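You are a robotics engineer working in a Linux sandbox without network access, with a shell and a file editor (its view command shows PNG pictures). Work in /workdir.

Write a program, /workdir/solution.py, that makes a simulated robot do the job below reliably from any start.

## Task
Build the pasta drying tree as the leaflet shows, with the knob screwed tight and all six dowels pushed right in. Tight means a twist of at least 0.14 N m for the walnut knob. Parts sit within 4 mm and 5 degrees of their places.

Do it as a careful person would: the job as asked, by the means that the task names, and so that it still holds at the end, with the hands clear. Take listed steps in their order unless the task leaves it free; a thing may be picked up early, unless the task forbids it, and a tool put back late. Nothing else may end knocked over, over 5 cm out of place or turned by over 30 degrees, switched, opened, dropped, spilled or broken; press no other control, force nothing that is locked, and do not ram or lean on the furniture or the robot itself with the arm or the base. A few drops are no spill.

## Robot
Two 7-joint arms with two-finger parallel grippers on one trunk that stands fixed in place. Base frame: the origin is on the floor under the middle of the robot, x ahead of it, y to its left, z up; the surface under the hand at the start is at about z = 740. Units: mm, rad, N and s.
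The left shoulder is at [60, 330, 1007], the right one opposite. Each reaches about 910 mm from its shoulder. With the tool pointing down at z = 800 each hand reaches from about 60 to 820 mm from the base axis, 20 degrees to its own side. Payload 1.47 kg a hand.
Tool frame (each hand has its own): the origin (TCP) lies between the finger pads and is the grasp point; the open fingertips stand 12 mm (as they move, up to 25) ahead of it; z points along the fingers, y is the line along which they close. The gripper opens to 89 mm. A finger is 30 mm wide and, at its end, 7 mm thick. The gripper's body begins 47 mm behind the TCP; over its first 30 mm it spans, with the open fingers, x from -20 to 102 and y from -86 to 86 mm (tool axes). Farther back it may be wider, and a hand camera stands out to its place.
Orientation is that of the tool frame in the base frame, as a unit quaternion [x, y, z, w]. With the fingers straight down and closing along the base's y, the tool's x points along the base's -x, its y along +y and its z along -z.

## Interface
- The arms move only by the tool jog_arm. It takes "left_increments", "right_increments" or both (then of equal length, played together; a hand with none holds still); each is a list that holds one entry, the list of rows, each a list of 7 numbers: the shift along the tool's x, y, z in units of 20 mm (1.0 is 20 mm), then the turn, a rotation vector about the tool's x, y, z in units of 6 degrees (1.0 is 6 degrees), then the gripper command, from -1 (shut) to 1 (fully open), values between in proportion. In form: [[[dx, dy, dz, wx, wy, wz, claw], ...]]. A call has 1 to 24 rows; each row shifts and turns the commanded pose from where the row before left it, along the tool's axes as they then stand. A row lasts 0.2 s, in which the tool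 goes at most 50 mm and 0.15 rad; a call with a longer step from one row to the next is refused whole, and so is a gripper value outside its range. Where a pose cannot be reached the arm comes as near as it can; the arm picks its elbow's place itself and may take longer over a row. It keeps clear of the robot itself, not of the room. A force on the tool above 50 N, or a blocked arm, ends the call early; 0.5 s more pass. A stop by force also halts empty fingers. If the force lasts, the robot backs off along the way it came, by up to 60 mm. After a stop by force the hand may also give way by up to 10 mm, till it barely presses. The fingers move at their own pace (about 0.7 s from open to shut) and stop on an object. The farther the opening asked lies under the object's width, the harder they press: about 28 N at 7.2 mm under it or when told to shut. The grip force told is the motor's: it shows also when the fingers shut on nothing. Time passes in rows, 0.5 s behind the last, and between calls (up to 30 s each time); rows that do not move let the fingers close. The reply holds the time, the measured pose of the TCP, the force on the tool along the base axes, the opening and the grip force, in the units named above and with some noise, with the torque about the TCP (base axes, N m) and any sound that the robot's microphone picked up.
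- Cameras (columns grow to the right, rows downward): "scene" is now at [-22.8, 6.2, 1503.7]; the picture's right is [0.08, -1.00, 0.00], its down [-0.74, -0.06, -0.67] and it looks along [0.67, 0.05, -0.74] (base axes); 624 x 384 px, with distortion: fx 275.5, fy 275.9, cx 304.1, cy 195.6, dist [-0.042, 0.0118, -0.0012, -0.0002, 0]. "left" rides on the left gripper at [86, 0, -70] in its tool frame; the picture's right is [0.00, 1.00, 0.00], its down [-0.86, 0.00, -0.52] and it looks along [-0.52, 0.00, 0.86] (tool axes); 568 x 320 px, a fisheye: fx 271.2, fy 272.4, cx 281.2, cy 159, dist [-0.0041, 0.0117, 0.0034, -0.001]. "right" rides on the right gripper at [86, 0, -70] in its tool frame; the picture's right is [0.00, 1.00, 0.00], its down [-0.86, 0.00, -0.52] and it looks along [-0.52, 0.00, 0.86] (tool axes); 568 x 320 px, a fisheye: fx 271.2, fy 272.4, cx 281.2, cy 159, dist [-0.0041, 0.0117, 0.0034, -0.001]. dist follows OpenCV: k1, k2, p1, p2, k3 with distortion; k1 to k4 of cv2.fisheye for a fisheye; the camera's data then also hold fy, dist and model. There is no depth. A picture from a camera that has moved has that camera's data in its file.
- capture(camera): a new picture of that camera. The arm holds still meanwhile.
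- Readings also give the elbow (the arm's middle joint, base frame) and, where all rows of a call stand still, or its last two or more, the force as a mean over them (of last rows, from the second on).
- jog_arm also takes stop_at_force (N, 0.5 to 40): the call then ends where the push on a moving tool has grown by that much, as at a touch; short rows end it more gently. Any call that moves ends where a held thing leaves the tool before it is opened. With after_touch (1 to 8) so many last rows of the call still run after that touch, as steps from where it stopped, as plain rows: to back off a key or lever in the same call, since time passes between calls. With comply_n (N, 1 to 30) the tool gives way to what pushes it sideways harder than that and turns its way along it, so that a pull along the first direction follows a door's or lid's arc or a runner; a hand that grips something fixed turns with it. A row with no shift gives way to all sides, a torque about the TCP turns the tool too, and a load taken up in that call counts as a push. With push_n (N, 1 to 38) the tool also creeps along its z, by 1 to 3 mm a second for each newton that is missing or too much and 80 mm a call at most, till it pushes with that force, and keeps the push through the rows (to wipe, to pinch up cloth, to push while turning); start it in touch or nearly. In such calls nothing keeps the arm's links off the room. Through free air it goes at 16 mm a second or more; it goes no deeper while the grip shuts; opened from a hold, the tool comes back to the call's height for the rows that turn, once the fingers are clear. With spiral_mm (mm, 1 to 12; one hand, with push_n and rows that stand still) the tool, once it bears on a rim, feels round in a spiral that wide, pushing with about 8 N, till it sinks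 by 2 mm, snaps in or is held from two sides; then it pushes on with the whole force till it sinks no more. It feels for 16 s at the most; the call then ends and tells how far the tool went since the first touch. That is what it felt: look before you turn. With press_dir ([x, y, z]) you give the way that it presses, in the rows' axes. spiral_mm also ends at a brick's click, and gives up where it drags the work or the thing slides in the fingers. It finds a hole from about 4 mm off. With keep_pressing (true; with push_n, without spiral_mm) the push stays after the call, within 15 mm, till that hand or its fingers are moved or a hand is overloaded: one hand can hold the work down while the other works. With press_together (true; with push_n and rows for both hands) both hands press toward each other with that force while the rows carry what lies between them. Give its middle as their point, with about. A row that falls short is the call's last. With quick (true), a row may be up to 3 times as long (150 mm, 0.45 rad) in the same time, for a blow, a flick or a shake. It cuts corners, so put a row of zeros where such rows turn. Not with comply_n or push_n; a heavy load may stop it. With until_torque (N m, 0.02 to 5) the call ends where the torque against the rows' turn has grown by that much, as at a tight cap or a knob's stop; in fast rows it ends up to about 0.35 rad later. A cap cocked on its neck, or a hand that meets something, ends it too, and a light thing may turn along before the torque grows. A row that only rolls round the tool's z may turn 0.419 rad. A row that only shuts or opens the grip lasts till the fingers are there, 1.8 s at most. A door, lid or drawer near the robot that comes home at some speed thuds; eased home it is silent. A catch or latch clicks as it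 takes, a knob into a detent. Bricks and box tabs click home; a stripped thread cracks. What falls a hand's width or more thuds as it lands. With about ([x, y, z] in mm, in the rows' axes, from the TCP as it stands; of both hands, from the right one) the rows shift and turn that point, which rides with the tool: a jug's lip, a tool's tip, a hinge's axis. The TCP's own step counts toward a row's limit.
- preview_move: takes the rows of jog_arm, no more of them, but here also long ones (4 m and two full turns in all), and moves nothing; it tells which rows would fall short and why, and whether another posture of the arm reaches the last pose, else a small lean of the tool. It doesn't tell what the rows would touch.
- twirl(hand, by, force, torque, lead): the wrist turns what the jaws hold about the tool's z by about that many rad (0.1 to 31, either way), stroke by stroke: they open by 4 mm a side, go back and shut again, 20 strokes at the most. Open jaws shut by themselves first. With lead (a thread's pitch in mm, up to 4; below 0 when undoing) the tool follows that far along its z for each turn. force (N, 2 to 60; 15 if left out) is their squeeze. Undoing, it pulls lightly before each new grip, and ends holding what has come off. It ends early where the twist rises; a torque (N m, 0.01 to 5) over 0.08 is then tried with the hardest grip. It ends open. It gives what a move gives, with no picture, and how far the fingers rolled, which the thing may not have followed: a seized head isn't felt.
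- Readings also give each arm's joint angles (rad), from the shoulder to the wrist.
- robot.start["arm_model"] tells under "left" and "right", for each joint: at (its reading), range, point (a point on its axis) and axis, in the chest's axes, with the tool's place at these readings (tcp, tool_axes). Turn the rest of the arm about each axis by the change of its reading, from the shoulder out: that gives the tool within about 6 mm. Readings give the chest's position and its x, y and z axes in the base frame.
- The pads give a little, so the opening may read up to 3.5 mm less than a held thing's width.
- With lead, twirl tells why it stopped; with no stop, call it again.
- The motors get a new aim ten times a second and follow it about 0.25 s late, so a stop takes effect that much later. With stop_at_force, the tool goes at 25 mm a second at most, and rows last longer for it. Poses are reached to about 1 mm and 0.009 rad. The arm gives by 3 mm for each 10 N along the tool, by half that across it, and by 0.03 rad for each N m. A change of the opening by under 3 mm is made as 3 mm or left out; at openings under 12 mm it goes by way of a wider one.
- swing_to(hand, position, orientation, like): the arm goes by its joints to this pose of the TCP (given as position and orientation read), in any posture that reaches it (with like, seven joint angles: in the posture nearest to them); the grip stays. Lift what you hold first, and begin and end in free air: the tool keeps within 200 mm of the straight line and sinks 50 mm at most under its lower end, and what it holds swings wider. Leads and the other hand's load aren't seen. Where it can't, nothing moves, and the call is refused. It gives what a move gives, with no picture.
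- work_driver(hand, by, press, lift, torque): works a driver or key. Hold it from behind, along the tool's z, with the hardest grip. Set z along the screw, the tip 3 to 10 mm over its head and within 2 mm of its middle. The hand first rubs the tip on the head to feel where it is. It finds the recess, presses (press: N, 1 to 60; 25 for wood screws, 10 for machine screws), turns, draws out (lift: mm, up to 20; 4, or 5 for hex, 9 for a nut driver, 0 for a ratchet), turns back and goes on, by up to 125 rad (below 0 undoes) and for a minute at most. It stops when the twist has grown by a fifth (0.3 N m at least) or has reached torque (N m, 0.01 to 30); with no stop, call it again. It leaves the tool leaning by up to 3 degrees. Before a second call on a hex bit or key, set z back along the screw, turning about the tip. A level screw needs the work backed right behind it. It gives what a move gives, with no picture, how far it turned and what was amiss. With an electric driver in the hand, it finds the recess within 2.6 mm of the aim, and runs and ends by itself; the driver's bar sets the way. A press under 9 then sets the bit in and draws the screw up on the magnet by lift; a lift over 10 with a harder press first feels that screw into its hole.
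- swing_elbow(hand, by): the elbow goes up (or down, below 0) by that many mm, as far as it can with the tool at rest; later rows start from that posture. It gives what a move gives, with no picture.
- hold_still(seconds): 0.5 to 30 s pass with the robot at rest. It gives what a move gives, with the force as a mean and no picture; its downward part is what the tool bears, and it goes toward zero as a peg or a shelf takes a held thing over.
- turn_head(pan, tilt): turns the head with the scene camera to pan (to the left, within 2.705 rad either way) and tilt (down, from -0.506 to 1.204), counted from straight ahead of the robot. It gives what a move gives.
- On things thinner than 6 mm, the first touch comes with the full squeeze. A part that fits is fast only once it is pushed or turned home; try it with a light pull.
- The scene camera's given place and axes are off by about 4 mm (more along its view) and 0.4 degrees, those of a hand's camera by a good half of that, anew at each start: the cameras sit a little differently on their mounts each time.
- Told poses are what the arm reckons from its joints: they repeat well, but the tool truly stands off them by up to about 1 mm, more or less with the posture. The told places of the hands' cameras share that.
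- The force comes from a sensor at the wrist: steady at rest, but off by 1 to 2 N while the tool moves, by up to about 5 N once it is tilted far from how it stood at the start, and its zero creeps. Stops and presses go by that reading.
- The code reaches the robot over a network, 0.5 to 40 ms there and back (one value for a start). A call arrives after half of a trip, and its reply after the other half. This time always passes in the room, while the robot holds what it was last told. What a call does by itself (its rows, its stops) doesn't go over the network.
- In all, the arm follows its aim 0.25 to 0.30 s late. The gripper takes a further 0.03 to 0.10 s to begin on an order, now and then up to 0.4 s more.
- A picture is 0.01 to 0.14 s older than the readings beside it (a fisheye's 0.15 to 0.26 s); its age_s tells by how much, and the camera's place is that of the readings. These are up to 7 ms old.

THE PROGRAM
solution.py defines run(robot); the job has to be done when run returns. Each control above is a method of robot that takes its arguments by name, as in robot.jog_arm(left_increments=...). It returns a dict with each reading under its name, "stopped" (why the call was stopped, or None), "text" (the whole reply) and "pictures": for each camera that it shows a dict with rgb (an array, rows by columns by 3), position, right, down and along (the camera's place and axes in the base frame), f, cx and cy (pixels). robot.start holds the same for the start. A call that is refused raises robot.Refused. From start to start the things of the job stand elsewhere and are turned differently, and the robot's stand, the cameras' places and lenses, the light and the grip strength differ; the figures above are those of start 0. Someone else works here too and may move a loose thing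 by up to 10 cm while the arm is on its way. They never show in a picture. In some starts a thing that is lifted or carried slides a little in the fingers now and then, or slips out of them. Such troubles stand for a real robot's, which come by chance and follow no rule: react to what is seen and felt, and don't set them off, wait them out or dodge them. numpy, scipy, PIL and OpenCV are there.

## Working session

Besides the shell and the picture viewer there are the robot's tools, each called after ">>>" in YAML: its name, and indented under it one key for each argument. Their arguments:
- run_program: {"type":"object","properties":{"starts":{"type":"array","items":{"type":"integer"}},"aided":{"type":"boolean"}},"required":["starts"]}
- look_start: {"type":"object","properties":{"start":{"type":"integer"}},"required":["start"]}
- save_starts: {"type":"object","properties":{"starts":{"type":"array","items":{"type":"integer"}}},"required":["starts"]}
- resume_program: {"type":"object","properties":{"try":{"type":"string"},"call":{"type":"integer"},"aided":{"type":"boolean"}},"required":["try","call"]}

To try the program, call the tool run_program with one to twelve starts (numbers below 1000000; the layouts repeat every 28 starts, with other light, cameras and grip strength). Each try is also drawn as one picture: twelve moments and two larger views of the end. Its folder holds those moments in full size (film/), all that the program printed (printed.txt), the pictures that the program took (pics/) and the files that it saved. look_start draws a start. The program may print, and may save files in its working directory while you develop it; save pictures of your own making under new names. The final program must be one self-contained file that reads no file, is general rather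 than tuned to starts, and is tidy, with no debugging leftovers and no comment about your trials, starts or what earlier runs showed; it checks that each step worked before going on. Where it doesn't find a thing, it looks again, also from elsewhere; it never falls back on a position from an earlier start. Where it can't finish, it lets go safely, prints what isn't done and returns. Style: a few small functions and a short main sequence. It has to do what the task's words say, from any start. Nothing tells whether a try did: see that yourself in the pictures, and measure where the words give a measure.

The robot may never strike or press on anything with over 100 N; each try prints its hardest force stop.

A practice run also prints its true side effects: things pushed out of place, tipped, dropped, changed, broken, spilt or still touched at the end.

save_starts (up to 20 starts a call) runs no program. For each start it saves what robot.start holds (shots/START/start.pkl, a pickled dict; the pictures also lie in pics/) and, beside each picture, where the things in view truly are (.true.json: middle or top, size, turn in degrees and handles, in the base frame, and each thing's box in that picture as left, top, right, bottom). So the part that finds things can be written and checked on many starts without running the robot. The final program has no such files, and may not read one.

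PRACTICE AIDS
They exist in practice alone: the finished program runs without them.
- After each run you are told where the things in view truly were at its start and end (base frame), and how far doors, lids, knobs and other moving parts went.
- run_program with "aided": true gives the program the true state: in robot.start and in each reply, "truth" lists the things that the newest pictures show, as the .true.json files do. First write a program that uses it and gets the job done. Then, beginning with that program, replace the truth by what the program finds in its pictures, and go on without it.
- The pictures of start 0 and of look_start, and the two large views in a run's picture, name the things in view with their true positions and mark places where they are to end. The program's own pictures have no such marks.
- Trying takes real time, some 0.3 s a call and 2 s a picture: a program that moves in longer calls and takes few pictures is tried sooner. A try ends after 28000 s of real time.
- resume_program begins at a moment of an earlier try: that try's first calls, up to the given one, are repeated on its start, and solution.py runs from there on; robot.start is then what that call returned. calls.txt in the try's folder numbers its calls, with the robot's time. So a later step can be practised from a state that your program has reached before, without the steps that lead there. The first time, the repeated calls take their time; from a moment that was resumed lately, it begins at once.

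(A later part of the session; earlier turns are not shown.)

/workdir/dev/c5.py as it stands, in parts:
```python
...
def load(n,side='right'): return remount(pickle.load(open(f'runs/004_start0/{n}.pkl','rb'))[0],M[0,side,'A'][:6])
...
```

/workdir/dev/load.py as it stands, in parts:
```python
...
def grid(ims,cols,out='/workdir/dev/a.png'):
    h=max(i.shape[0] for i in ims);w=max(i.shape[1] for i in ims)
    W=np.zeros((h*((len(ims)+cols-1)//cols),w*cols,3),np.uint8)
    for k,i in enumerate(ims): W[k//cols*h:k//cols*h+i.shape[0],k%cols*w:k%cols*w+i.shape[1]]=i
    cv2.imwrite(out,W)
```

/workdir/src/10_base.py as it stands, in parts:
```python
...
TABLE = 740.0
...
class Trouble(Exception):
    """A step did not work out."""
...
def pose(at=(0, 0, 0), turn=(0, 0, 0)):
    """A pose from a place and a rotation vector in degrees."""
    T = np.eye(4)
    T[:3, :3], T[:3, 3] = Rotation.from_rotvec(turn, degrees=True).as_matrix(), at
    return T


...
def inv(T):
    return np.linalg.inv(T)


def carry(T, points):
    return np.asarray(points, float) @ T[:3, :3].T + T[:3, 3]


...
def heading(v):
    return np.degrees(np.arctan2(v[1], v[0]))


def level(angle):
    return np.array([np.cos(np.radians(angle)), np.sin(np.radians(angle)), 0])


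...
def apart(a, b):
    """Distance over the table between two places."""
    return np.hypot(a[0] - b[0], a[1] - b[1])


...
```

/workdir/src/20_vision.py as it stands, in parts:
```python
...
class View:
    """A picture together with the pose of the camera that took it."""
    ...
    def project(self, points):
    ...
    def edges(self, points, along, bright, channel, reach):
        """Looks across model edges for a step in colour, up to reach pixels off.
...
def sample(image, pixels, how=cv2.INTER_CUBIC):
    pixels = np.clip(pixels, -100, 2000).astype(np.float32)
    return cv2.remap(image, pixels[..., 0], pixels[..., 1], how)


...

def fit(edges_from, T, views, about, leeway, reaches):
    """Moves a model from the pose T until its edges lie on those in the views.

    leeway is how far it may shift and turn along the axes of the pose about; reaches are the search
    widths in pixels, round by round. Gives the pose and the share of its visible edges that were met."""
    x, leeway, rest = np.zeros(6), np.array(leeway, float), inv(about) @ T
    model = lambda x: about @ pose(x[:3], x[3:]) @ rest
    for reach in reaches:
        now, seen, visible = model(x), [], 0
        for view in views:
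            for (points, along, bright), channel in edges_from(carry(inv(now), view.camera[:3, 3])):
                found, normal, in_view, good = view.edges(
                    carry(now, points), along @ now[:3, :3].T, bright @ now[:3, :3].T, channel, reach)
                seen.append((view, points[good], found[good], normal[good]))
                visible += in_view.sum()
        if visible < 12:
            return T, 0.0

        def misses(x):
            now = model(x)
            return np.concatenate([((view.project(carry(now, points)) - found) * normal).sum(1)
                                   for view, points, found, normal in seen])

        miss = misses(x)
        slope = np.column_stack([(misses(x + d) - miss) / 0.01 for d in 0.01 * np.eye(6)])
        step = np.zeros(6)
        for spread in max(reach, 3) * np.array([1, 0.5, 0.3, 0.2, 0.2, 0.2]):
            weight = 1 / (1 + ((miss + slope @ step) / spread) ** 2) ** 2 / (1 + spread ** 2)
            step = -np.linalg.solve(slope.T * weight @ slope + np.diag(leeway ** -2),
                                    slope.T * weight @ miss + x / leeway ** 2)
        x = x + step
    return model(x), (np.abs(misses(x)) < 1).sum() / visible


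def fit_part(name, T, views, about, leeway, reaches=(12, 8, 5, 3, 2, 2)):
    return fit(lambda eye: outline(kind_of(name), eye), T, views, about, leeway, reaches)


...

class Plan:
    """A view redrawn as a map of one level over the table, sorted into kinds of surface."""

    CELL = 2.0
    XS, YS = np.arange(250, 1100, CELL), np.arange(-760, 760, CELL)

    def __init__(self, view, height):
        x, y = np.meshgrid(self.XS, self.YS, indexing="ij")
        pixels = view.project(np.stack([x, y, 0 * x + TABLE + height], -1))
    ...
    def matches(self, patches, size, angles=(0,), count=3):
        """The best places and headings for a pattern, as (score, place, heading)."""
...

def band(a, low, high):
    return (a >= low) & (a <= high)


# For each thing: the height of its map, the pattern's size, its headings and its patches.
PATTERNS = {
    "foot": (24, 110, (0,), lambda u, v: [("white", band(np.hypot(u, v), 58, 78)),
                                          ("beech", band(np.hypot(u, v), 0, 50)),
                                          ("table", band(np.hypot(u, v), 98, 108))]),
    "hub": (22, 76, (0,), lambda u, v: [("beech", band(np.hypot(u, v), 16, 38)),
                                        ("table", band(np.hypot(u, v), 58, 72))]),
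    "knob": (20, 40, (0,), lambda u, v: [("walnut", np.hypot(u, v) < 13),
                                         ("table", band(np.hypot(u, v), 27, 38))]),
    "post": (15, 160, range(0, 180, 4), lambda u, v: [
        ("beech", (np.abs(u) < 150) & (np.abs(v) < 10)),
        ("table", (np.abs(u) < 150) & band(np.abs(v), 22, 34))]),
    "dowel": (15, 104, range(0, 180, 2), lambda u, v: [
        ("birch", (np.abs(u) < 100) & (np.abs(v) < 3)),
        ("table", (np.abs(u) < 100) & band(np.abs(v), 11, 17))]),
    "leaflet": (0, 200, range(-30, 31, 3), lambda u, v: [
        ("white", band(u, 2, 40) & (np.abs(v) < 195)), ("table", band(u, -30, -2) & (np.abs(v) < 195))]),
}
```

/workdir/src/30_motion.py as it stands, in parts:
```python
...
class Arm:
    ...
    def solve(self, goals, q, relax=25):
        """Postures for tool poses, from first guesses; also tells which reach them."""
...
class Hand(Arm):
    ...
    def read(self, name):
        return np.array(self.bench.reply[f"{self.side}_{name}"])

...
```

>>> run_program:
  starts: [13,14,17,19,20,21,22,23,25]
  aided: true

```text
start 13: the program ran to its end; ended at 26 s after 25 calls; force stops 0; side effects: none; picture: runs/008_start13/film.png
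truly, at the start (base frame, mm): marble foot middle [696.0, -80.0, 772.0], turned 127.0 degrees; beech post middle [529.0, -310.0, 753.0], turned 89.0 degrees; six-sided hub middle [675.0, -335.0, 758.0], turned -120.0 degrees; birch dowel middle [603.0, 267.0, 757.0], turned -34.0 degrees; birch dowel middle [636.0, 244.0, 757.0], turned -34.0 degrees; birch dowel middle [669.0, 222.0, 757.0], turned -34.0 degrees; birch dowel middle [703.0, 199.0, 757.0], turned 146.0 degrees; birch dowel middle [735.0, 177.0, 757.0], turned -34.0 degrees; birch dowel middle [768.0, 154.0, 757.0], turned -34.0 degrees; walnut knob middle [656.0, -451.0, 758.0], turned 4.0 degrees
truly, at the end (base frame, mm): marble foot middle [696.0, -80.0, 772.0], turned 127.0 degrees; beech post middle [529.0, -310.0, 753.0], turned 89.0 degrees; six-sided hub middle [675.0, -335.0, 758.0], turned -120.0 degrees; birch dowel middle [603.0, 267.0, 757.0], turned -34.0 degrees; birch dowel middle [636.0, 244.0, 757.0], turned -34.0 degrees; birch dowel middle [669.0, 222.0, 757.0], turned -34.0 degrees; birch dowel middle [703.0, 199.0, 757.0], turned 146.0 degrees; birch dowel middle [735.0, 177.0, 757.0], turned -34.0 degrees; birch dowel middle [768.0, 154.0, 757.0], turned -34.0 degrees; walnut knob middle [656.0, -451.0, 758.0], turned 4.0 degrees; pasta drying tree leaflet middle [939.0, -177.0, 873.0], turned -90.0 degrees; dowel rest middle [686.0, 210.0, 748.0], turned -124.0 degrees
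['marble foot', 'beech post', 'six-sided hub', 'birch dowel', 'birch dowel', 'birch dowel', 'birch dowel', 'birch dowel', 'birch dowel', 'walnut knob']

start 14: the program ran to its end; ended at 28 s after 25 calls; force stops 0; side effects: none; picture: runs/008_start14/film.png
truly, at the start (base frame, mm): marble foot middle [596.0, 9.0, 772.0], turned -104.0 degrees; beech post middle [556.0, -374.0, 753.0], turned 67.0 degrees; six-sided hub middle [737.0, -206.0, 758.0], turned -56.0 degrees; birch dowel middle [581.0, 251.0, 757.0], turned 2.0 degrees; birch dowel middle [621.0, 253.0, 757.0], turned 2.0 degrees; birch dowel middle [661.0, 255.0, 757.0], turned 2.0 degrees; birch dowel middle [702.0, 256.0, 757.0], turned -178.0 degrees; birch dowel middle [741.0, 258.0, 757.0], turned 2.0 degrees; birch dowel middle [781.0, 260.0, 757.0], turned 2.0 degrees; walnut knob middle [770.0, -377.0, 758.0], turned -100.0 degrees; dowel rest middle [681.0, 256.0, 748.0], turned -88.0 degrees
truly, at the end (base frame, mm): marble foot middle [596.0, 9.0, 772.0], turned -104.0 degrees; beech post middle [556.0, -374.0, 753.0], turned 67.0 degrees; six-sided hub middle [737.0, -206.0, 758.0], turned -56.0 degrees; birch dowel middle [581.0, 251.0, 757.0], turned 2.0 degrees; birch dowel middle [621.0, 253.0, 757.0], turned 2.0 degrees; birch dowel middle [661.0, 255.0, 757.0], turned 2.0 degrees; birch dowel middle [702.0, 256.0, 757.0], turned -178.0 degrees; birch dowel middle [741.0, 258.0, 757.0], turned 2.0 degrees; birch dowel middle [781.0, 260.0, 757.0], turned 2.0 degrees; walnut knob middle [770.0, -377.0, 758.0], turned -100.0 degrees; dowel rest middle [681.0, 256.0, 748.0], turned -88.0 degrees; pasta drying tree leaflet middle [993.0, -71.0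, 873.0], turned -97.0 degrees
['marble foot', 'beech post', 'six-sided hub', 'birch dowel', 'birch dowel', 'birch dowel', 'birch dowel', 'birch dowel', 'birch dowel', 'walnut knob']

start 17: the program ran to its end; ended at 32 s after 26 calls; force stops 0; side effects: none; picture: runs/008_start17/film.png
truly, at the start (base frame, mm): marble foot middle [827.0, -46.0, 772.0], turned 100.0 degrees; beech post middle [590.0, -317.0, 753.0], turned 85.0 degrees; six-sided hub middle [650.0, -22.0, 758.0], turned 177.0 degrees; birch dowel middle [592.0, 323.0, 757.0], turned -29.0 degrees; birch dowel middle [627.0, 304.0, 757.0], turned -29.0 degrees; birch dowel middle [662.0, 284.0, 757.0], turned -29.0 degrees; birch dowel middle [698.0, 264.0, 757.0], turned 151.0 degrees; birch dowel middle [732.0, 246.0, 757.0], turned -29.0 degrees; birch dowel middle [767.0, 227.0, 757.0], turned -29.0 degrees; walnut knob middle [700.0, -442.0, 758.0], turned 90.0 degrees; dowel rest middle [680.0, 274.0, 748.0], turned -119.0 degrees
truly, at the end (base frame, mm): marble foot middle [827.0, -46.0, 772.0], turned 100.0 degrees; beech post middle [590.0, -317.0, 753.0], turned 85.0 degrees; six-sided hub middle [650.0, -22.0, 758.0], turned 177.0 degrees; birch dowel middle [592.0, 323.0, 757.0], turned -29.0 degrees; birch dowel middle [627.0, 304.0, 757.0], turned -29.0 degrees; birch dowel middle [662.0, 284.0, 757.0], turned -29.0 degrees; birch dowel middle [698.0, 264.0, 757.0], turned 151.0 degrees; birch dowel middle [732.0, 246.0, 757.0], turned -29.0 degrees; birch dowel middle [767.0, 227.0, 757.0], turned -29.0 degrees; walnut knob middle [700.0, -442.0, 758.0], turned 90.0 degrees; pasta drying tree leaflet middle [1046.0, 0.0, 873.0], turned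 -89.0 degrees; dowel rest middle [680.0, 274.0, 748.0], turned -119.0 degrees
['marble foot', 'beech post', 'six-sided hub', 'birch dowel', 'birch dowel', 'birch dowel', 'birch dowel', 'birch dowel', 'birch dowel', 'walnut knob']

start 19: the program ran to its end; ended at 32 s after 29 calls; force stops 0; side effects: none; picture: runs/008_start19/film.png
truly, at the start (base frame, mm): marble foot middle [607.0, -128.0, 772.0], turned 149.0 degrees; beech post middle [428.0, -379.0, 753.0], turned 78.0 degrees; six-sided hub middle [659.0, -445.0, 758.0], turned -6.0 degrees; birch dowel middle [429.0, 259.0, 757.0], turned -20.0 degrees; birch dowel middle [467.0, 245.0, 757.0], turned -20.0 degrees; birch dowel middle [504.0, 232.0, 757.0], turned -20.0 degrees; birch dowel middle [543.0, 218.0, 757.0], turned 160.0 degrees; birch dowel middle [579.0, 205.0, 757.0], turned -20.0 degrees; birch dowel middle [617.0, 191.0, 757.0], turned -20.0 degrees; walnut knob middle [553.0, -343.0, 758.0], turned -6.0 degrees; dowel rest middle [524.0, 225.0, 748.0], turned -110.0 degrees
truly, at the end (base frame, mm): marble foot middle [607.0, -128.0, 772.0], turned 149.0 degrees; beech post middle [428.0, -379.0, 753.0], turned 78.0 degrees; six-sided hub middle [659.0, -445.0, 758.0], turned -6.0 degrees; birch dowel middle [429.0, 259.0, 757.0], turned -20.0 degrees; birch dowel middle [467.0, 245.0, 757.0], turned -20.0 degrees; birch dowel middle [504.0, 232.0, 757.0], turned -20.0 degrees; birch dowel middle [543.0, 218.0, 757.0], turned 160.0 degrees; birch dowel middle [579.0, 205.0, 757.0], turned -20.0 degrees; birch dowel middle [617.0, 191.0, 757.0], turned -20.0 degrees; walnut knob middle [553.0, -343.0, 758.0], turned -6.0 degrees; pasta drying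 tree leaflet middle [902.0, -139.0, 873.0], turned -87.0 degrees; dowel rest middle [524.0, 225.0, 748.0], turned -110.0 degrees
['marble foot', 'beech post', 'six-sided hub', 'birch dowel', 'birch dowel', 'birch dowel', 'birch dowel', 'birch dowel', 'birch dowel', 'walnut knob']

start 20: the program ran to its end; ended at 31 s after 27 calls; force stops 0; side effects: none; picture: runs/008_start20/film.png
truly, at the start (base frame, mm): marble foot middle [674.0, -326.0, 772.0], turned 149.0 degrees; beech post middle [487.0, -472.0, 753.0], turned 81.0 degrees; six-sided hub middle [565.0, -44.0, 758.0], turned -176.0 degrees; birch dowel middle [543.0, 133.0, 757.0], turned 1.0 degrees; birch dowel middle [583.0, 134.0, 757.0], turned 1.0 degrees; birch dowel middle [623.0, 134.0, 757.0], turned 1.0 degrees; birch dowel middle [664.0, 135.0, 757.0], turned -179.0 degrees; birch dowel middle [703.0, 136.0, 757.0], turned 1.0 degrees; birch dowel middle [743.0, 137.0, 757.0], turned 1.0 degrees; walnut knob middle [573.0, -503.0, 758.0], turned 112.0 degrees; dowel rest middle [643.0, 135.0, 748.0], turned -89.0 degrees
truly, at the end (base frame, mm): marble foot middle [674.0, -326.0, 772.0], turned 149.0 degrees; beech post middle [487.0, -472.0, 753.0], turned 81.0 degrees; six-sided hub middle [565.0, -44.0, 758.0], turned -176.0 degrees; birch dowel middle [543.0, 133.0, 757.0], turned 1.0 degrees; birch dowel middle [583.0, 134.0, 757.0], turned 1.0 degrees; birch dowel middle [623.0, 134.0, 757.0], turned 1.0 degrees; birch dowel middle [664.0, 135.0, 757.0], turned -179.0 degrees; birch dowel middle [703.0, 136.0, 757.0], turned 1.0 degrees; birch dowel middle [743.0, 137.0, 757.0], turned 1.0 degrees; walnut knob middle [573.0, -503.0, 758.0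], turned 112.0 degrees; pasta drying tree leaflet middle [918.0, -106.0, 873.0], turned -93.0 degrees
['marble foot', 'beech post', 'six-sided hub', 'birch dowel', 'birch dowel', 'birch dowel', 'birch dowel', 'birch dowel', 'birch dowel', 'walnut knob']

start 21: the program ran to its end; ended at 32 s after 27 calls; force stops 0; side effects: none; picture: runs/008_start21/film.png
truly, at the start (base frame, mm): marble foot middle [721.0, 88.0, 772.0], turned 94.0 degrees; beech post middle [544.0, -147.0, 753.0], turned 94.0 degrees; six-sided hub middle [529.0, 88.0, 758.0], turned 53.0 degrees; birch dowel middle [534.0, 339.0, 757.0], turned -11.0 degrees; birch dowel middle [574.0, 331.0, 757.0], turned -11.0 degrees; birch dowel middle [613.0, 323.0, 757.0], turned -11.0 degrees; birch dowel middle [654.0, 316.0, 757.0], turned 169.0 degrees; birch dowel middle [692.0, 308.0, 757.0], turned -11.0 degrees; birch dowel middle [731.0, 301.0, 757.0], turned -11.0 degrees; walnut knob middle [773.0, -74.0, 758.0], turned 150.0 degrees; dowel rest middle [633.0, 319.0, 748.0], turned -101.0 degrees
truly, at the end (base frame, mm): marble foot middle [721.0, 88.0, 772.0], turned 94.0 degrees; beech post middle [544.0, -147.0, 753.0], turned 94.0 degrees; six-sided hub middle [529.0, 88.0, 758.0], turned 53.0 degrees; birch dowel middle [534.0, 339.0, 757.0], turned -11.0 degrees; birch dowel middle [574.0, 331.0, 757.0], turned -11.0 degrees; birch dowel middle [613.0, 323.0, 757.0], turned -11.0 degrees; birch dowel middle [654.0, 316.0, 757.0], turned 169.0 degrees; birch dowel middle [692.0, 308.0, 757.0], turned -11.0 degrees; birch dowel middle [731.0, 301.0, 757.0], turned -11.0 degrees; walnut knob middle [773.0, -74.0, 758.0], turned 150.0 degrees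; pasta drying tree leaflet middle [947.0, 82.0, 873.0], turned -92.0 degrees; dowel rest middle [633.0, 319.0, 748.0], turned -101.0 degrees
['marble foot', 'beech post', 'six-sided hub', 'birch dowel', 'birch dowel', 'birch dowel', 'birch dowel', 'birch dowel', 'birch dowel', 'walnut knob']

start 22: the program ran to its end; ended at 32 s after 27 calls; force stops 0; side effects: none; picture: runs/008_start22/film.png
truly, at the start (base frame, mm): marble foot middle [631.0, -133.0, 772.0], turned 2.0 degrees; beech post middle [514.0, -429.0, 753.0], turned 85.0 degrees; six-sided hub middle [824.0, -470.0, 758.0], turned 147.0 degrees; birch dowel middle [542.0, 140.0, 757.0], turned 5.0 degrees; birch dowel middle [582.0, 144.0, 757.0], turned 5.0 degrees; birch dowel middle [621.0, 148.0, 757.0], turned 5.0 degrees; birch dowel middle [663.0, 152.0, 757.0], turned -175.0 degrees; birch dowel middle [701.0, 155.0, 757.0], turned 5.0 degrees; birch dowel middle [741.0, 159.0, 757.0], turned 5.0 degrees; walnut knob middle [795.0, -150.0, 758.0], turned 71.0 degrees
truly, at the end (base frame, mm): marble foot middle [631.0, -133.0, 772.0], turned 2.0 degrees; beech post middle [514.0, -429.0, 753.0], turned 85.0 degrees; six-sided hub middle [824.0, -470.0, 758.0], turned 147.0 degrees; birch dowel middle [542.0, 140.0, 757.0], turned 5.0 degrees; birch dowel middle [582.0, 144.0, 757.0], turned 5.0 degrees; birch dowel middle [621.0, 148.0, 757.0], turned 5.0 degrees; birch dowel middle [663.0, 152.0, 757.0], turned -175.0 degrees; birch dowel middle [701.0, 155.0, 757.0], turned 5.0 degrees; birch dowel middle [741.0, 159.0, 757.0], turned 5.0 degrees; walnut knob middle [795.0, -150.0, 758.0], turned 71.0 degrees; dowel rest middle [642.0, 150.0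, 748.0], turned -85.0 degrees; pasta drying tree leaflet middle [976.0, -128.0, 873.0], turned -88.0 degrees
['marble foot', 'beech post', 'six-sided hub', 'birch dowel', 'birch dowel', 'birch dowel', 'birch dowel', 'birch dowel', 'birch dowel', 'walnut knob']

start 23: the program ran to its end; ended at 29 s after 26 calls; force stops 0; side effects: none; picture: runs/008_start23/film.png
truly, at the start (base frame, mm): marble foot middle [638.0, -68.0, 772.0], turned 80.0 degrees; beech post middle [615.0, -399.0, 753.0], turned 96.0 degrees; six-sided hub middle [799.0, -289.0, 758.0], turned 104.0 degrees; birch dowel middle [561.0, 250.0, 757.0], turned -8.0 degrees; birch dowel middle [601.0, 244.0, 757.0], turned -8.0 degrees; birch dowel middle [641.0, 239.0, 757.0], turned -8.0 degrees; birch dowel middle [681.0, 233.0, 757.0], turned 172.0 degrees; birch dowel middle [720.0, 227.0, 757.0], turned -8.0 degrees; birch dowel middle [759.0, 222.0, 757.0], turned -8.0 degrees; walnut knob middle [808.0, -101.0, 758.0], turned 39.0 degrees
truly, at the end (base frame, mm): marble foot middle [638.0, -68.0, 772.0], turned 80.0 degrees; beech post middle [615.0, -399.0, 753.0], turned 96.0 degrees; six-sided hub middle [799.0, -289.0, 758.0], turned 104.0 degrees; birch dowel middle [561.0, 250.0, 757.0], turned -8.0 degrees; birch dowel middle [601.0, 244.0, 757.0], turned -8.0 degrees; birch dowel middle [641.0, 239.0, 757.0], turned -8.0 degrees; birch dowel middle [681.0, 233.0, 757.0], turned 172.0 degrees; birch dowel middle [720.0, 227.0, 757.0], turned -8.0 degrees; birch dowel middle [759.0, 222.0, 757.0], turned -8.0 degrees; walnut knob middle [808.0, -101.0, 758.0], turned 39.0 degrees; dowel rest middle [661.0, 236.0, 748.0], turned -98.0 degrees
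['marble foot', 'beech post', 'six-sided hub', 'birch dowel', 'birch dowel', 'birch dowel', 'birch dowel', 'birch dowel', 'birch dowel', 'walnut knob']

start 25: the program ran to its end; ended at 28 s after 25 calls; force stops 0; side effects: none; picture: runs/008_start25/film.png
truly, at the start (base frame, mm): marble foot middle [597.0, -4.0, 772.0], turned 90.0 degrees; beech post middle [508.0, -266.0, 753.0], turned 89.0 degrees; six-sided hub middle [605.0, -356.0, 758.0], turned -143.0 degrees; birch dowel middle [500.0, 234.0, 757.0], turned 32.0 degrees; birch dowel middle [534.0, 255.0, 757.0], turned 32.0 degrees; birch dowel middle [568.0, 276.0, 757.0], turned 32.0 degrees; birch dowel middle [603.0, 298.0, 757.0], turned -148.0 degrees; birch dowel middle [636.0, 318.0, 757.0], turned 32.0 degrees; birch dowel middle [670.0, 339.0, 757.0], turned 32.0 degrees; walnut knob middle [776.0, -285.0, 758.0], turned -31.0 degrees
truly, at the end (base frame, mm): marble foot middle [597.0, -4.0, 772.0], turned 90.0 degrees; beech post middle [508.0, -266.0, 753.0], turned 89.0 degrees; six-sided hub middle [605.0, -356.0, 758.0], turned -143.0 degrees; birch dowel middle [500.0, 234.0, 757.0], turned 32.0 degrees; birch dowel middle [534.0, 255.0, 757.0], turned 32.0 degrees; birch dowel middle [568.0, 276.0, 757.0], turned 32.0 degrees; birch dowel middle [603.0, 298.0, 757.0], turned -148.0 degrees; birch dowel middle [636.0, 318.0, 757.0], turned 32.0 degrees; birch dowel middle [670.0, 339.0, 757.0], turned 32.0 degrees; walnut knob middle [776.0, -285.0, 758.0], turned -31.0 degrees; dowel rest middle [586.0, 287.0, 748.0], turned -58.0 degrees; pasta drying tree leaflet middle [935.0, -22.0, 873.0], turned -91.0 degrees
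['marble foot', 'beech post', 'six-sided hub', 'birch dowel', 'birch dowel', 'birch dowel', 'birch dowel', 'birch dowel', 'birch dowel', 'walnut knob']
```

```bash
cd /workdir && cat > dev/t4.py <<'EOF'
exec(open('/workdir/dev/load.py').read())
import time
ims=[]
KEY={'foot':'marble foot','hub':'six-sided hub','knob':'walnut knob','post':'beech post','dowel':'birch dowel'}
for f in sorted(glob.glob('runs/00[78]_start*/log.pkl'),key=lambda f:int(f.split('start')[1].split('/')[0])):
    log,truth=pickle.load(open(f,'rb'))
    v=View(log[0]['pic']); out=f.split('/')[1]+' '
    im=cv2.resize(v.lens['rgb'][...,::-1],None,fx=1,fy=1)
    t0=time.time()
    for name,(h,size,angles,patches) in PATTERNS.items():
        P=Plan(v,h); m=list(P.matches(patches,size,angles,7 if name=='dowel' else 2))
        if name=='leaflet': out+=f'| leaflet {m[0][0]:.2f} {m[0][1][:2]} {m[0][2]}'; continue
        C=np.array([t['centre'] for t in truth if t['name']==KEY[name]])
        if name=='dowel': out+='| dowels '+' '.join(f'{s:.2f}/{min(apart(p,c) for c in C):.0f}' for s,p,a in m)
        elif len(C): out+=f'| {name} {m[0][0]:.2f}/{apart(m[0][1],C[0]):.0f} ({m[1][0]:.2f}) '
    print(out,round(time.time()-t0,1))
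    ims.append(im)
grid(ims[:12],3)
EOF
python dev/t4.py
```

```text
007_start0 | foot 0.35/2 (0.07) | hub 0.85/4 (0.48) | knob 0.86/3 (0.38) | post 0.88/9 (0.45) | dowels 0.55/48 0.52/55 0.52/619 0.52/21 0.51/308 0.50/421 0.50/318| leaflet 0.90 [904.  34.] -6.0 7.9
007_start1 | foot 0.28/3 (0.04) | hub 0.91/2 (0.49) | knob 0.87/1 (0.37) | post 0.88/8 (0.51) | dowels 0.64/15 0.51/593 0.51/294 0.50/361 0.50/236 0.45/51 0.45/529| leaflet 0.95 [926.   8.] -3.0 9.3
007_start2 | foot 0.20/15 (0.05) | hub 0.75/13 (0.46) | knob 0.86/8 (0.46) | post 0.67/22 (0.44) | dowels 0.51/678 0.50/389 0.50/9 0.50/489 0.49/322 0.49/299 0.48/212| leaflet 0.91 [ 878. -176.] 3.0 7.4
007_start3 | foot 0.31/12 (0.04) | hub 0.64/21 (0.48) | knob 0.86/5 (0.36) | post 0.77/14 (0.46) | dowels 0.67/12 0.54/6 0.52/613 0.51/55 0.50/323 0.50/51 0.50/385| leaflet 0.89 [ 894. -106.] -6.0 8.4
007_start4 | foot 0.29/9 (0.05) | hub 0.84/10 (0.49) | knob 0.88/9 (0.33) | post 0.79/15 (0.45) | dowels 0.69/8 0.63/251 0.56/50 0.53/56 0.52/54 0.51/494 0.51/55| leaflet 0.96 [826. -90.] -12.0 8.5
007_start5 | foot 0.27/3 (0.03) | hub 0.80/5 (0.47) | knob 0.87/9 (0.41) | post 0.69/18 (0.44) | dowels 0.51/646 0.51/333 0.50/333 0.50/446 0.50/241 0.45/232 0.44/583| leaflet 0.90 [886. -48.] 9.0 7.9
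007_start6 | foot 0.35/13 (0.06) | hub 0.93/18 (0.50) | knob 0.93/17 (0.41) | post 0.86/18 (0.46) | dowels 0.63/8 0.57/7 0.52/8 0.50/659 0.50/370 0.50/277 0.50/261| leaflet 0.92 [790. -40.] 0.0 8.0
007_start7 | foot 0.36/10 (0.04) | hub 0.97/10 (0.50) | knob 0.94/8 (0.39) | post 0.85/16 (0.50) | dowels 0.76/333 0.65/48 0.63/10 0.62/53 0.59/56 0.53/54 0.51/52| leaflet 0.92 [872. 108.] 3.0 9.0
007_start8 | foot 0.23/9 (0.04) | hub 0.81/6 (0.47) | knob 0.85/11 (0.36) | post 0.71/6 (0.45) | dowels 0.55/19 0.50/641 0.50/239 0.50/345 0.50/182 0.50/580 0.49/449| leaflet 0.95 [816.  64.] 12.0 9.2
007_start9 | foot 0.34/2 (0.05) | hub 0.82/7 (0.49) | knob 0.84/20 (0.42) | post 0.75/9 (0.45) | dowels 0.64/381 0.59/446 0.57/138 0.55/19 0.51/952 0.51/405 0.51/626| leaflet 0.91 [ 860. -258.] 3.0 8.4
007_start10 | foot 0.28/12 (0.05) | hub 0.79/10 (0.49) | knob 0.94/12 (0.43) | post 0.82/20 (0.42) | dowels 0.59/57 0.53/49 0.50/212 0.50/504 0.50/516 0.50/870 0.48/725| leaflet 0.93 [806.  16.] -6.0 8.5
007_start11 | foot 0.28/8 (0.06) | hub 0.89/9 (0.50) | knob 0.87/4 (0.45) | post 0.79/16 (0.46) | dowels 0.64/6 0.63/2 0.60/7 0.53/51 0.52/583 0.51/195 0.51/4| leaflet 0.96 [874. -18.] -9.0 8.4
008_start13 | foot 0.28/12 (0.04) | hub 0.85/10 (0.47) | knob 0.90/4 (0.42) | post 0.76/13 (0.45) | dowels 0.68/41 0.54/50 0.54/64 0.53/50 0.52/662 0.51/48 0.50/312| leaflet 0.91 [ 838. -190.] 0.0 8.5
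008_start14 | foot 0.34/4 (0.03) | hub 0.81/2 (0.49) | knob 0.86/4 (0.41) | post 0.90/2 (0.47) | dowels 0.69/259 0.56/5 0.52/53 0.52/636 0.51/51 0.50/298 0.50/573| leaflet 0.91 [898. -50.] -6.0 8.4
008_start17 | foot 0.25/13 (0.05) | hub 0.90/7 (0.47) | knob 0.87/8 (0.37) | post 0.71/8 (0.44) | dowels 0.56/323 0.51/281 0.51/534 0.50/208 0.49/34 0.47/54 0.46/51| leaflet 0.64 [942.   6.] 0.0 8.7
008_start19 | foot 0.32/9 (0.04) | hub 0.86/13 (0.49) | knob 0.94/8 (0.43) | post 0.81/14 (0.44) | dowels 0.65/5 0.61/132 0.59/7 0.55/48 0.53/273 0.52/50 0.51/656| leaflet 0.96 [ 802. -144.] 3.0 8.6
008_start20 | foot 0.32/21 (0.05) | hub 0.93/15 (0.49) | knob 0.91/18 (0.34) | post 0.79/14 (0.46) | dowels 0.67/13 0.59/43 0.55/3 0.51/62 0.50/361 0.50/260 0.50/163| leaflet 0.95 [ 814. -114.] -3.0 8.3
008_start21 | foot 0.29/3 (0.04) | hub 0.89/3 (0.49) | knob 0.85/9 (0.35) | post 0.76/3 (0.43) | dowels 0.68/14 0.50/443 0.50/482 0.50/217 0.49/159 0.48/398 0.48/854| leaflet 0.70 [856. 114.] -3.0 7.9
008_start22 | foot 0.30/9 (0.04) | hub 0.76/4 (0.49) | knob 0.87/2 (0.42) | post 0.84/6 (0.46) | dowels 0.54/248 0.53/54 0.53/596 0.53/3 0.52/628 0.50/325 0.50/247| leaflet 0.95 [ 874. -152.] 3.0 8.6
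008_start23 | foot 0.26/6 (0.06) | hub 0.75/11 (0.48) | knob 0.86/13 (0.42) | post 0.82/17 (0.44) | dowels 0.60/19 0.56/116 0.53/59 0.52/58 0.51/299 0.50/273 0.50/377| leaflet 0.92 [960. -66.] 6.0 8.9
008_start25 | foot 0.35/5 (0.05) | hub 0.89/7 (0.50) | knob 0.86/14 (0.44) | post 0.88/6 (0.49) | dowels 0.59/224 0.59/6 0.58/6 0.56/124 0.54/385 0.52/587 0.50/318| leaflet 0.91 [846.  -6.] 0.0 7.6
```

```bash
cd /workdir && cat > dev/t5.py <<'EOF'
exec(open('/workdir/dev/load.py').read())
ims=[]
for f in ['007_start2','007_start5','008_start17']:
    log,truth=pickle.load(open(f'runs/{f}/log.pkl','rb'))
    v=View(log[0]['pic']); P=Plan(v,15)
    im=v.lens['rgb'][60:290,100:520,::-1]
    ims.append(cv2.resize(im,None,fx=1.85,fy=1.85,interpolation=cv2.INTER_CUBIC))
    m=np.zeros(P.seen.shape+(3,),np.uint8)
    for k,c in (('table',(0,90,0)),('walnut',(0,0,160)),('beech',(0,140,255)),('white',(255,255,255))): m[P.kinds[k]&P.seen]=c
    m[P.kinds['birch']&~P.kinds['white']&~P.kinds['beech']&P.seen]=(255,255,0)
    ims.append(m[::-1,::-1])
grid(ims,2)
EOF
python dev/t5.py
```

```text
(no output)
```

View /workdir/dev/a.png

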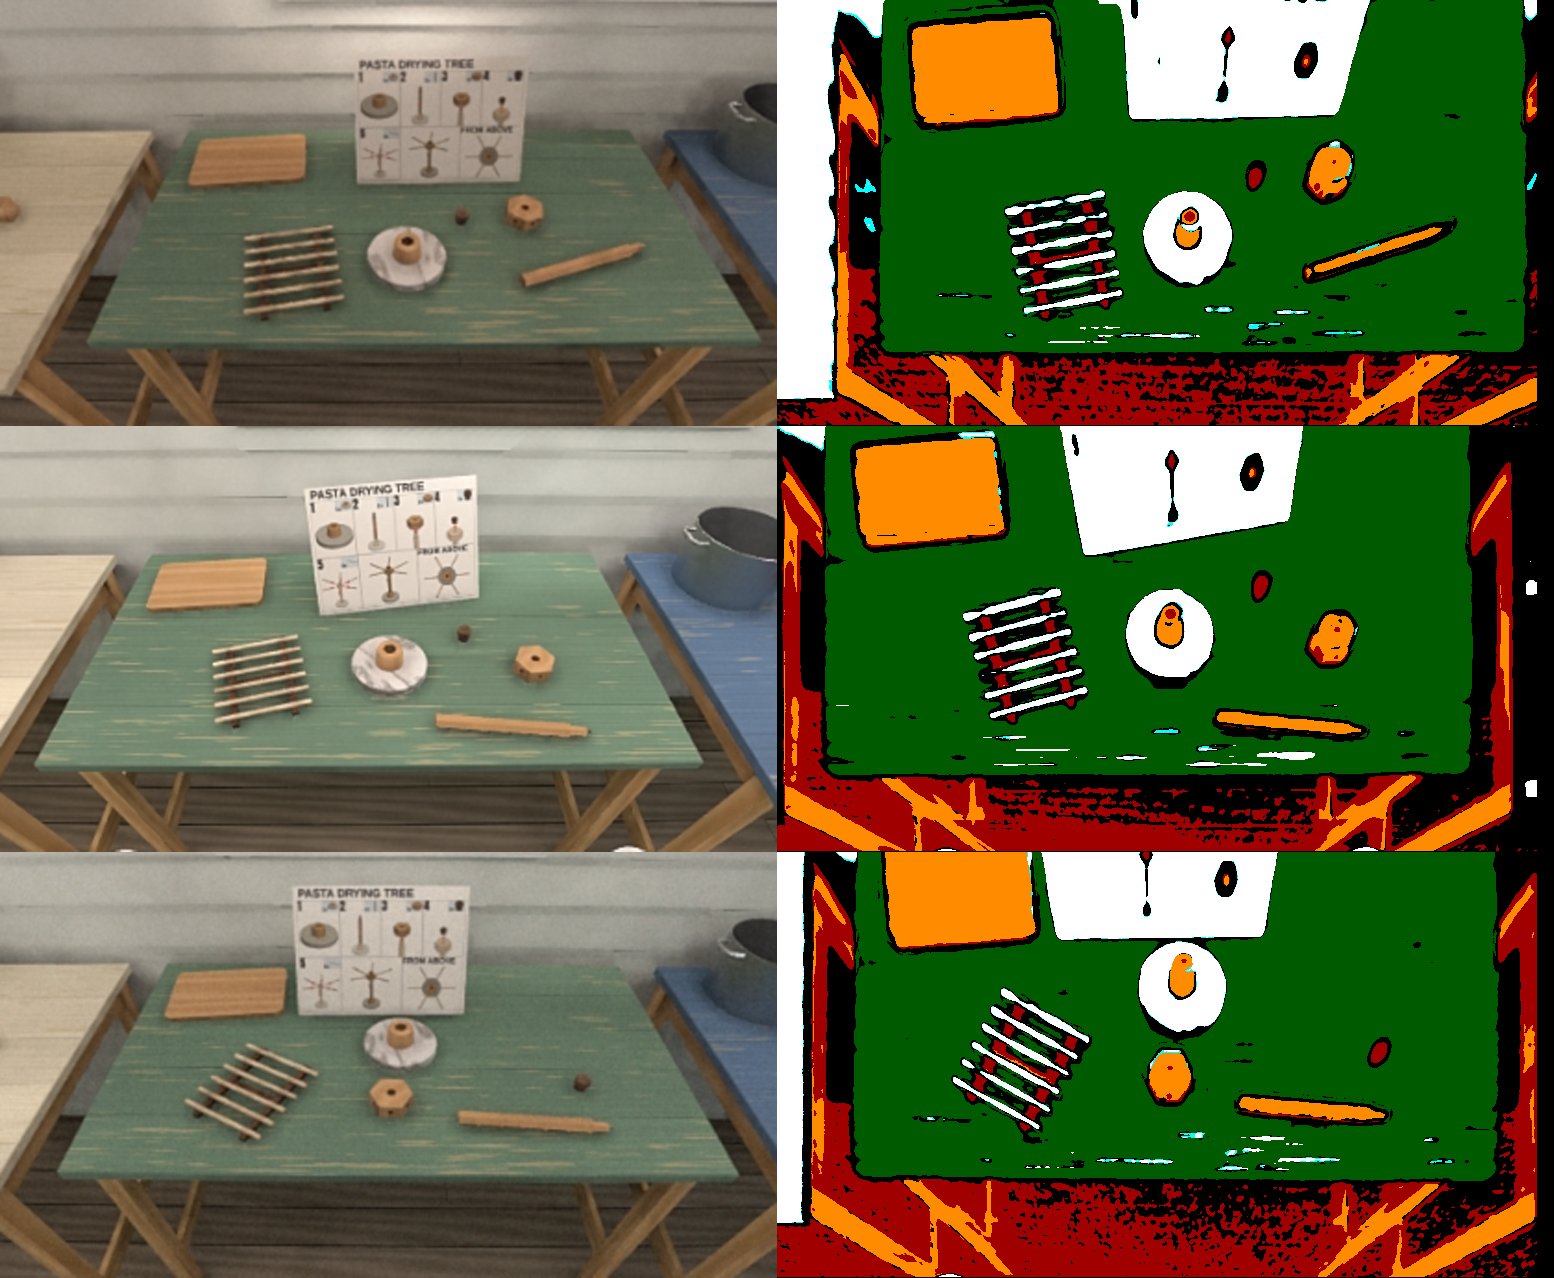

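```bash
cd /workdir && python - <<'EOF'
p='/workdir/src/20_vision.py'; s=open(p).read()
a=s.index("def fit(edges_from"); b=s.index("def fit_part")
s=s[:a]+'''def fit(edges_from, T, views, about, leeway, reaches):
    """Moves a model from the pose T until its edges lie on those in the views.

    leeway is how far it may shift and turn along the axes of the pose about; reaches are the search
    widths in pixels, round by round. Gives the pose and the share of its visible edges that were
    met, counted along its worst axis."""
    x, leeway, rest = np.zeros(6), np.array(leeway, float), inv(about) @ T
    model = lambda x: about @ pose(x[:3], x[3:]) @ rest
    for reach in reaches:
        now, seen, good = model(x), [], []
        for view in views:
            for (points, along, bright), channel in edges_from(carry(inv(now), view.camera[:3, 3])):
                found, normal, visible, sharp = view.edges(
                    carry(now, points), along @ now[:3, :3].T, bright @ now[:3, :3].T, channel, reach)
                seen.append((view, points[visible], found[visible], normal[visible]))
                good.extend(sharp[visible])
        if sum(good) < 12:
            return T, 0.0

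        def misses(now):
            return np.concatenate([((view.project(carry(now, points)) - found) * normal).sum(1)
                                   for view, points, found, normal in seen])

        miss = misses(now)
        slope = np.column_stack([(misses(model(x + d)) - miss) / 0.01 for d in 0.01 * np.eye(6)])
        step = np.zeros(6)
        for spread in max(reach, 3) * np.array([1, 0.5, 0.3, 0.2, 0.2, 0.2]):
            weight = np.array(good) / (1 + ((miss + slope @ step) / spread) ** 2) ** 2 / (1 + spread ** 2)
            step = -np.linalg.solve(slope.T * weight @ slope + np.diag(leeway ** -2),
                                    slope.T * weight @ miss + x / leeway ** 2)
        x = x + step
    miss = misses(model(x))
    pulls = np.column_stack([misses(model(x) @ pose(0.1 * d)) - miss for d in np.eye(3)]) ** 2
    return model(x), ((np.array(good) & (np.abs(miss) < 1)) @ pulls / (pulls.sum(0) + 1e-4)).min()


'''+s[b:]
a=s.index("class Plan:")
s=s[:a]+'''def band(a, low, high):
    return (a >= low) & (a <= high)


def bar(u, v, length, low, high):
    return (np.abs(u) < length / 2) & band(np.abs(v), low, high)


# For each thing: the height of its map, its size, its possible headings and its patches of colour.
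PATTERNS = {
    "foot": (26, 110, [0], lambda u, v: {"pale": band(np.hypot(u, v), 58, 78), "beech": np.hypot(u, v) < 28,
                                         "not pale": band(np.hypot(u, v), 92, 104)}),
    "hub": (22, 76, [0], lambda u, v: {"beech": band(np.hypot(u, v), 16, 36),
                                       "paint": band(np.hypot(u, v), 58, 72)}),
    "knob": (20, 40, [0], lambda u, v: {"walnut": np.hypot(u, v) < 13, "paint": band(np.hypot(u, v), 27, 38)}),
    "post": (15, 170, range(0, 180, 3), lambda u, v: {
        "beech": bar(u, v, 300, 0, 9), "paint": bar(u, v, 340, 22, 34)}),
    "dowel": (10, 120, range(0, 180, 2), lambda u, v: {
        "pale": bar(u, v, 200, 0, 3), "not pale": bar(u, v, 240, 0, 14) & ~bar(u, v, 210, 0, 9)}),
    "rest": (17, 170, range(0, 180, 2), lambda u, v: {
        "pale": bar(u, v, 200, 0, 110) & (np.abs(v % 40 - 20) < 3),
        "not pale": bar(u, v, 240, 0, 125) & ((np.abs(v % 40 - 20) > 12) | (np.abs(u) > 105))}),
    "leaflet": (0, 230, range(-30, 31, 2), lambda u, v: {
        "pale": bar(v, u - 20, 410, 0, 20), "paint": bar(v, u + 15, 410, 0, 15)}),
}


class Plan:
    """A view redrawn as a map of one level over the table, sorted into kinds of surface."""

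    CELL = 2.5
    GRID = np.stack(np.meshgrid(np.arange(250, 1100, CELL), np.arange(-760, 760, CELL), [TABLE],
                                indexing="ij"), -1)[:, :, 0]

    def __init__(self, view, height):
        pixels = view.project(self.GRID + height * Z)
        rgb = np.log(np.maximum(sample(view.rgb, pixels, cv2.INTER_LINEAR), 4))
        self.seen = (sample(view.clear, pixels, cv2.INTER_NEAREST) > 0) & (rgb.max(2) > np.log(12))
        tint = rgb[..., ::2] - rgb[..., 1:2]
        middle = tint[self.seen & band(self.GRID[..., 0], 450, 850) & (np.abs(self.GRID[..., 1]) < 600)]
        if len(middle) < 500:
            raise Trouble("the table is not in view")
        green = np.median(middle[middle[:, 0] <= np.percentile(middle[:, 0], 30)], 0)
        red, blue = np.moveaxis(tint - green, 2, 0)
        bare = (self.seen & (np.abs(red) < 0.1) & (np.abs(blue) < 0.12)).astype(np.float32)
        nearby = lambda a: cv2.blur(a, (71, 71))
        usual = np.median(rgb[bare > 0, 1])
        light = rgb[..., 1] - (nearby(bare * rgb[..., 1]) + 0.01 * usual) / (nearby(bare) + 0.01)
        pale = (light + blue > 0.15) & (red > 0.06)
        self.kinds = {
            "paint": (bare > 0) | ((red < 0.28) & (blue < -0.03) & (np.abs(light - 0.1) < 0.25)),
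            "beech": (red - blue > 0.55) & (red > 0.25) & (light > -0.45),
            "walnut": (red > 0.3) & (light < -0.25),
            "pale": pale, "not pale": ~pale}

    def table_top(self):
        """The outline of the table."""
        paint = cv2.morphologyEx((self.kinds["paint"] & self.seen).astype(np.uint8), cv2.MORPH_OPEN, np.ones((5, 5)))
        _, labels, sizes, _ = cv2.connectedComponentsWithStats(paint)
        return cv2.convexHull(self.GRID[labels == 1 + sizes[1:, -1].argmax(), :2].astype(np.float32))

    def share(self, kind, patch):
        """For each cell, the share of a patch round it that shows this kind of surface."""
        shown = np.where(self.seen, self.kinds[kind], 0.4).astype(np.float32)
        return cv2.filter2D(shown, -1, (patch / patch.sum()).astype(np.float32), borderType=cv2.BORDER_CONSTANT)


def sightings(kind, view, count=1):
    """The best matches of a thing's pattern in a view, as score, place and heading."""
    height, size, headings, patches = PATTERNS[kind]
    plan = Plan(view, height)
    half = size // plan.CELL
    x, y = np.mgrid[-half:half + 1, -half:half + 1] * plan.CELL
    best, turned = np.zeros((2, *plan.seen.shape))
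    for angle in headings:
        c, s, _ = level(angle)
        score = np.prod([plan.share(*patch) for patch in patches(c * x + s * y, c * y - s * x).items()], 0)
        turned[score > best] = angle
        best = np.maximum(best, score)
    found = []
    for _ in range(count):
        cell = np.unravel_index(best.argmax(), best.shape)
        found.append((best[cell], plan.GRID[cell], turned[cell]))
        u, v, _ = np.moveaxis(carry(inv(pose(plan.GRID[cell], turned[cell] * Z)), plan.GRID), -1, 0)
        best[bar(u, v, 2 * size, 0, size if len(headings) == 1 else 15)] = 0
    return found
'''
open(p,'w').write(s)
EOF
cat > dev/t4.py <<'EOF'
exec(open('/workdir/dev/load.py').read())
import time
KEY={'foot':'marble foot','hub':'six-sided hub','knob':'walnut knob','post':'beech post','dowel':'birch dowel','rest':'birch dowel'}
for f in sorted(glob.glob('runs/00[78]_start*/log.pkl'),key=lambda f:int(f.split('start')[1].split('/')[0])):
    log,truth=pickle.load(open(f,'rb'))
    v=View(log[0]['pic']); out=f.split('/')[1][9:]+' '
    t0=time.time()
    for name in PATTERNS:
        if name=='dowel': continue
        m=sightings(name,v,2)
        if name=='leaflet': out+=f'| leaflet {m[0][0]:.2f} {m[0][1][:2]} {m[0][2]}'; continue
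        C=np.array([t['centre'] for t in truth if t['name']==KEY[name]])
        out+=f'| {name} {m[0][0]:.2f}/{apart(m[0][1],C.mean(0)):.0f} ({m[1][0]:.2f}) '
    top=Plan(v,0).table_top()[:,0]
    print(out,top.min(0),top.max(0),round(time.time()-t0,1))
EOF
python dev/t4.py
```

```text
0 | foot 0.86/4 (0.12) | hub 0.86/3 (0.49) | knob 0.87/6 (0.37) | post 0.94/10 (0.47) | rest 0.96/8 (0.81) | leaflet 0.82 [900.  10.] -6.0 [ 460. -595.] [1097.5  725. ] 3.0
1 | foot 0.72/4 (0.48) | hub 0.93/3 (0.50) | knob 0.85/2 (0.37) | post 0.94/11 (0.51) | rest 1.00/9 (0.83) | leaflet 0.86 [925.    2.5] -4.0 [ 407.5 -697.5] [1097.5  630. ] 2.9
2 | foot 0.56/10 (0.16) | hub 0.78/13 (0.48) | knob 0.85/9 (0.40) | post 0.74/13 (0.42) | rest 0.90/7 (0.75) | leaflet 0.86 [ 877.5 -160. ] 2.0 [ 402.5 -755. ] [1097.5  565. ] 2.9
3 | foot 0.87/8 (0.15) | hub 0.66/20 (0.50) | knob 0.86/4 (0.36) | post 0.80/13 (0.42) | rest 0.99/8 (0.83) | leaflet 0.82 [ 892.5 -120. ] -6.0 [ 450.  -737.5] [1097.5  575. ] 3.0
4 | foot 0.77/9 (0.23) | hub 0.87/12 (0.50) | knob 0.87/8 (0.33) | post 0.85/17 (0.48) | rest 0.99/7 (0.82) | leaflet 0.87 [825. -90.] -12.0 [ 357.5 -685. ] [1077.5  627.5] 3.0
5 | foot 0.84/6 (0.07) | hub 0.84/5 (0.48) | knob 0.85/8 (0.41) | post 0.74/14 (0.44) | rest 0.91/5 (0.76) | leaflet 0.85 [887.5 -65. ] 10.0 [ 410. -645.] [1097.5  675. ] 3.2
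6 | foot 0.87/10 (0.27) | hub 0.94/17 (0.51) | knob 0.91/16 (0.41) | post 0.86/18 (0.51) | rest 0.99/8 (0.83) | leaflet 0.86 [790.  -62.5] 2.0 [ 300.  -682.5] [1025.   627.5] 3.1
7 | foot 0.94/9 (0.45) | hub 0.98/8 (0.51) | knob 0.93/8 (0.38) | post 0.89/16 (0.51) | rest 0.99/12 (0.83) | leaflet 0.85 [870.  107.5] 2.0 [ 352.5 -590. ] [1087.5  735. ] 3.0
8 | foot 0.66/9 (0.22) | hub 0.83/5 (0.48) | knob 0.85/14 (0.36) | post 0.72/8 (0.42) | rest 0.98/13 (0.82) | leaflet 0.88 [815.   62.5] 12.0 [ 412.5 -602.5] [1097.5  725. ] 3.1
9 | foot 0.90/8 (0.18) | hub 0.82/6 (0.50) | knob 0.84/18 (0.41) | post 0.77/8 (0.48) | rest 0.96/10 (0.81) | leaflet 0.87 [ 857.5 -237.5] 4.0 [ 362.5 -760. ] [1097.5  530. ] 3.1
10 | foot 0.78/9 (0.41) | hub 0.82/12 (0.50) | knob 0.94/11 (0.43) | post 0.87/19 (0.44) | rest 0.98/12 (0.82) | leaflet 0.85 [805.  15.] -6.0 [ 315.  -687.5] [1047.5  640. ] 2.6
11 | foot 0.75/6 (0.38) | hub 0.90/10 (0.51) | knob 0.87/3 (0.43) | post 0.83/15 (0.50) | rest 0.99/2 (0.83) | leaflet 0.88 [870.  -37.5] -8.0 [ 405.  -742.5] [1097.5  570. ] 2.9
13 | foot 0.85/6 (0.17) | hub 0.89/11 (0.48) | knob 0.90/5 (0.42) | post 0.84/14 (0.43) | rest 0.98/4 (0.82) | leaflet 0.81 [ 837.5 -165. ] -2.0 [ 452.5 -737.5] [1097.5  575. ] 3.1
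14 | foot 0.82/4 (0.30) | hub 0.83/2 (0.50) | knob 0.86/9 (0.40) | post 0.88/2 (0.50) | rest 0.99/3 (0.82) | leaflet 0.82 [895. -65.] -6.0 [ 407.5 -700. ] [1097.5  617.5] 3.2
17 | foot 0.70/8 (0.30) | hub 0.92/9 (0.48) | knob 0.87/8 (0.38) | post 0.74/8 (0.42) | rest 0.94/4 (0.78) | leaflet 0.62 [942.5  -5. ] 2.0 [ 452.5 -697.5] [1097.5  617.5] 3.5
19 | foot 0.93/4 (0.26) | hub 0.88/13 (0.51) | knob 0.93/6 (0.43) | post 0.89/16 (0.50) | rest 0.99/8 (0.83) | leaflet 0.87 [ 802.5 -152.5] 2.0 [ 302.5 -745. ] [1037.5  580. ] 3.3
20 | foot 0.89/15 (0.53) | hub 0.93/13 (0.50) | knob 0.90/18 (0.34) | post 0.85/12 (0.50) | rest 0.98/9 (0.83) | leaflet 0.88 [ 812.5 -120. ] -4.0 [ 342.5 -760. ] [1080.   517.5] 3.2
21 | foot 0.81/7 (0.36) | hub 0.90/2 (0.50) | knob 0.85/7 (0.35) | post 0.82/7 (0.46) | rest 0.98/8 (0.81) | leaflet 0.65 [855.   97.5] -2.0 [ 360.  -597.5] [1092.5  727.5] 2.8
22 | foot 0.81/4 (0.25) | hub 0.77/5 (0.50) | knob 0.86/2 (0.42) | post 0.87/6 (0.51) | rest 1.00/5 (0.83) | leaflet 0.87 [ 872.5 -142.5] 2.0 [ 402.5 -760. ] [1097.5  517.5] 2.8
23 | foot 0.76/9 (0.20) | hub 0.77/11 (0.49) | knob 0.84/13 (0.42) | post 0.85/17 (0.39) | rest 0.98/14 (0.85) | leaflet 0.84 [960. -75.] 6.0 [ 460.  -737.5] [1097.5  585. ] 3.0
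25 | foot 0.91/6 (0.38) | hub 0.90/5 (0.50) | knob 0.88/14 (0.44) | post 0.92/8 (0.52) | rest 0.99/5 (0.83) | leaflet 0.86 [845. -10.] -2.0 [ 365.  -697.5] [1097.5  620. ] 3.2
```

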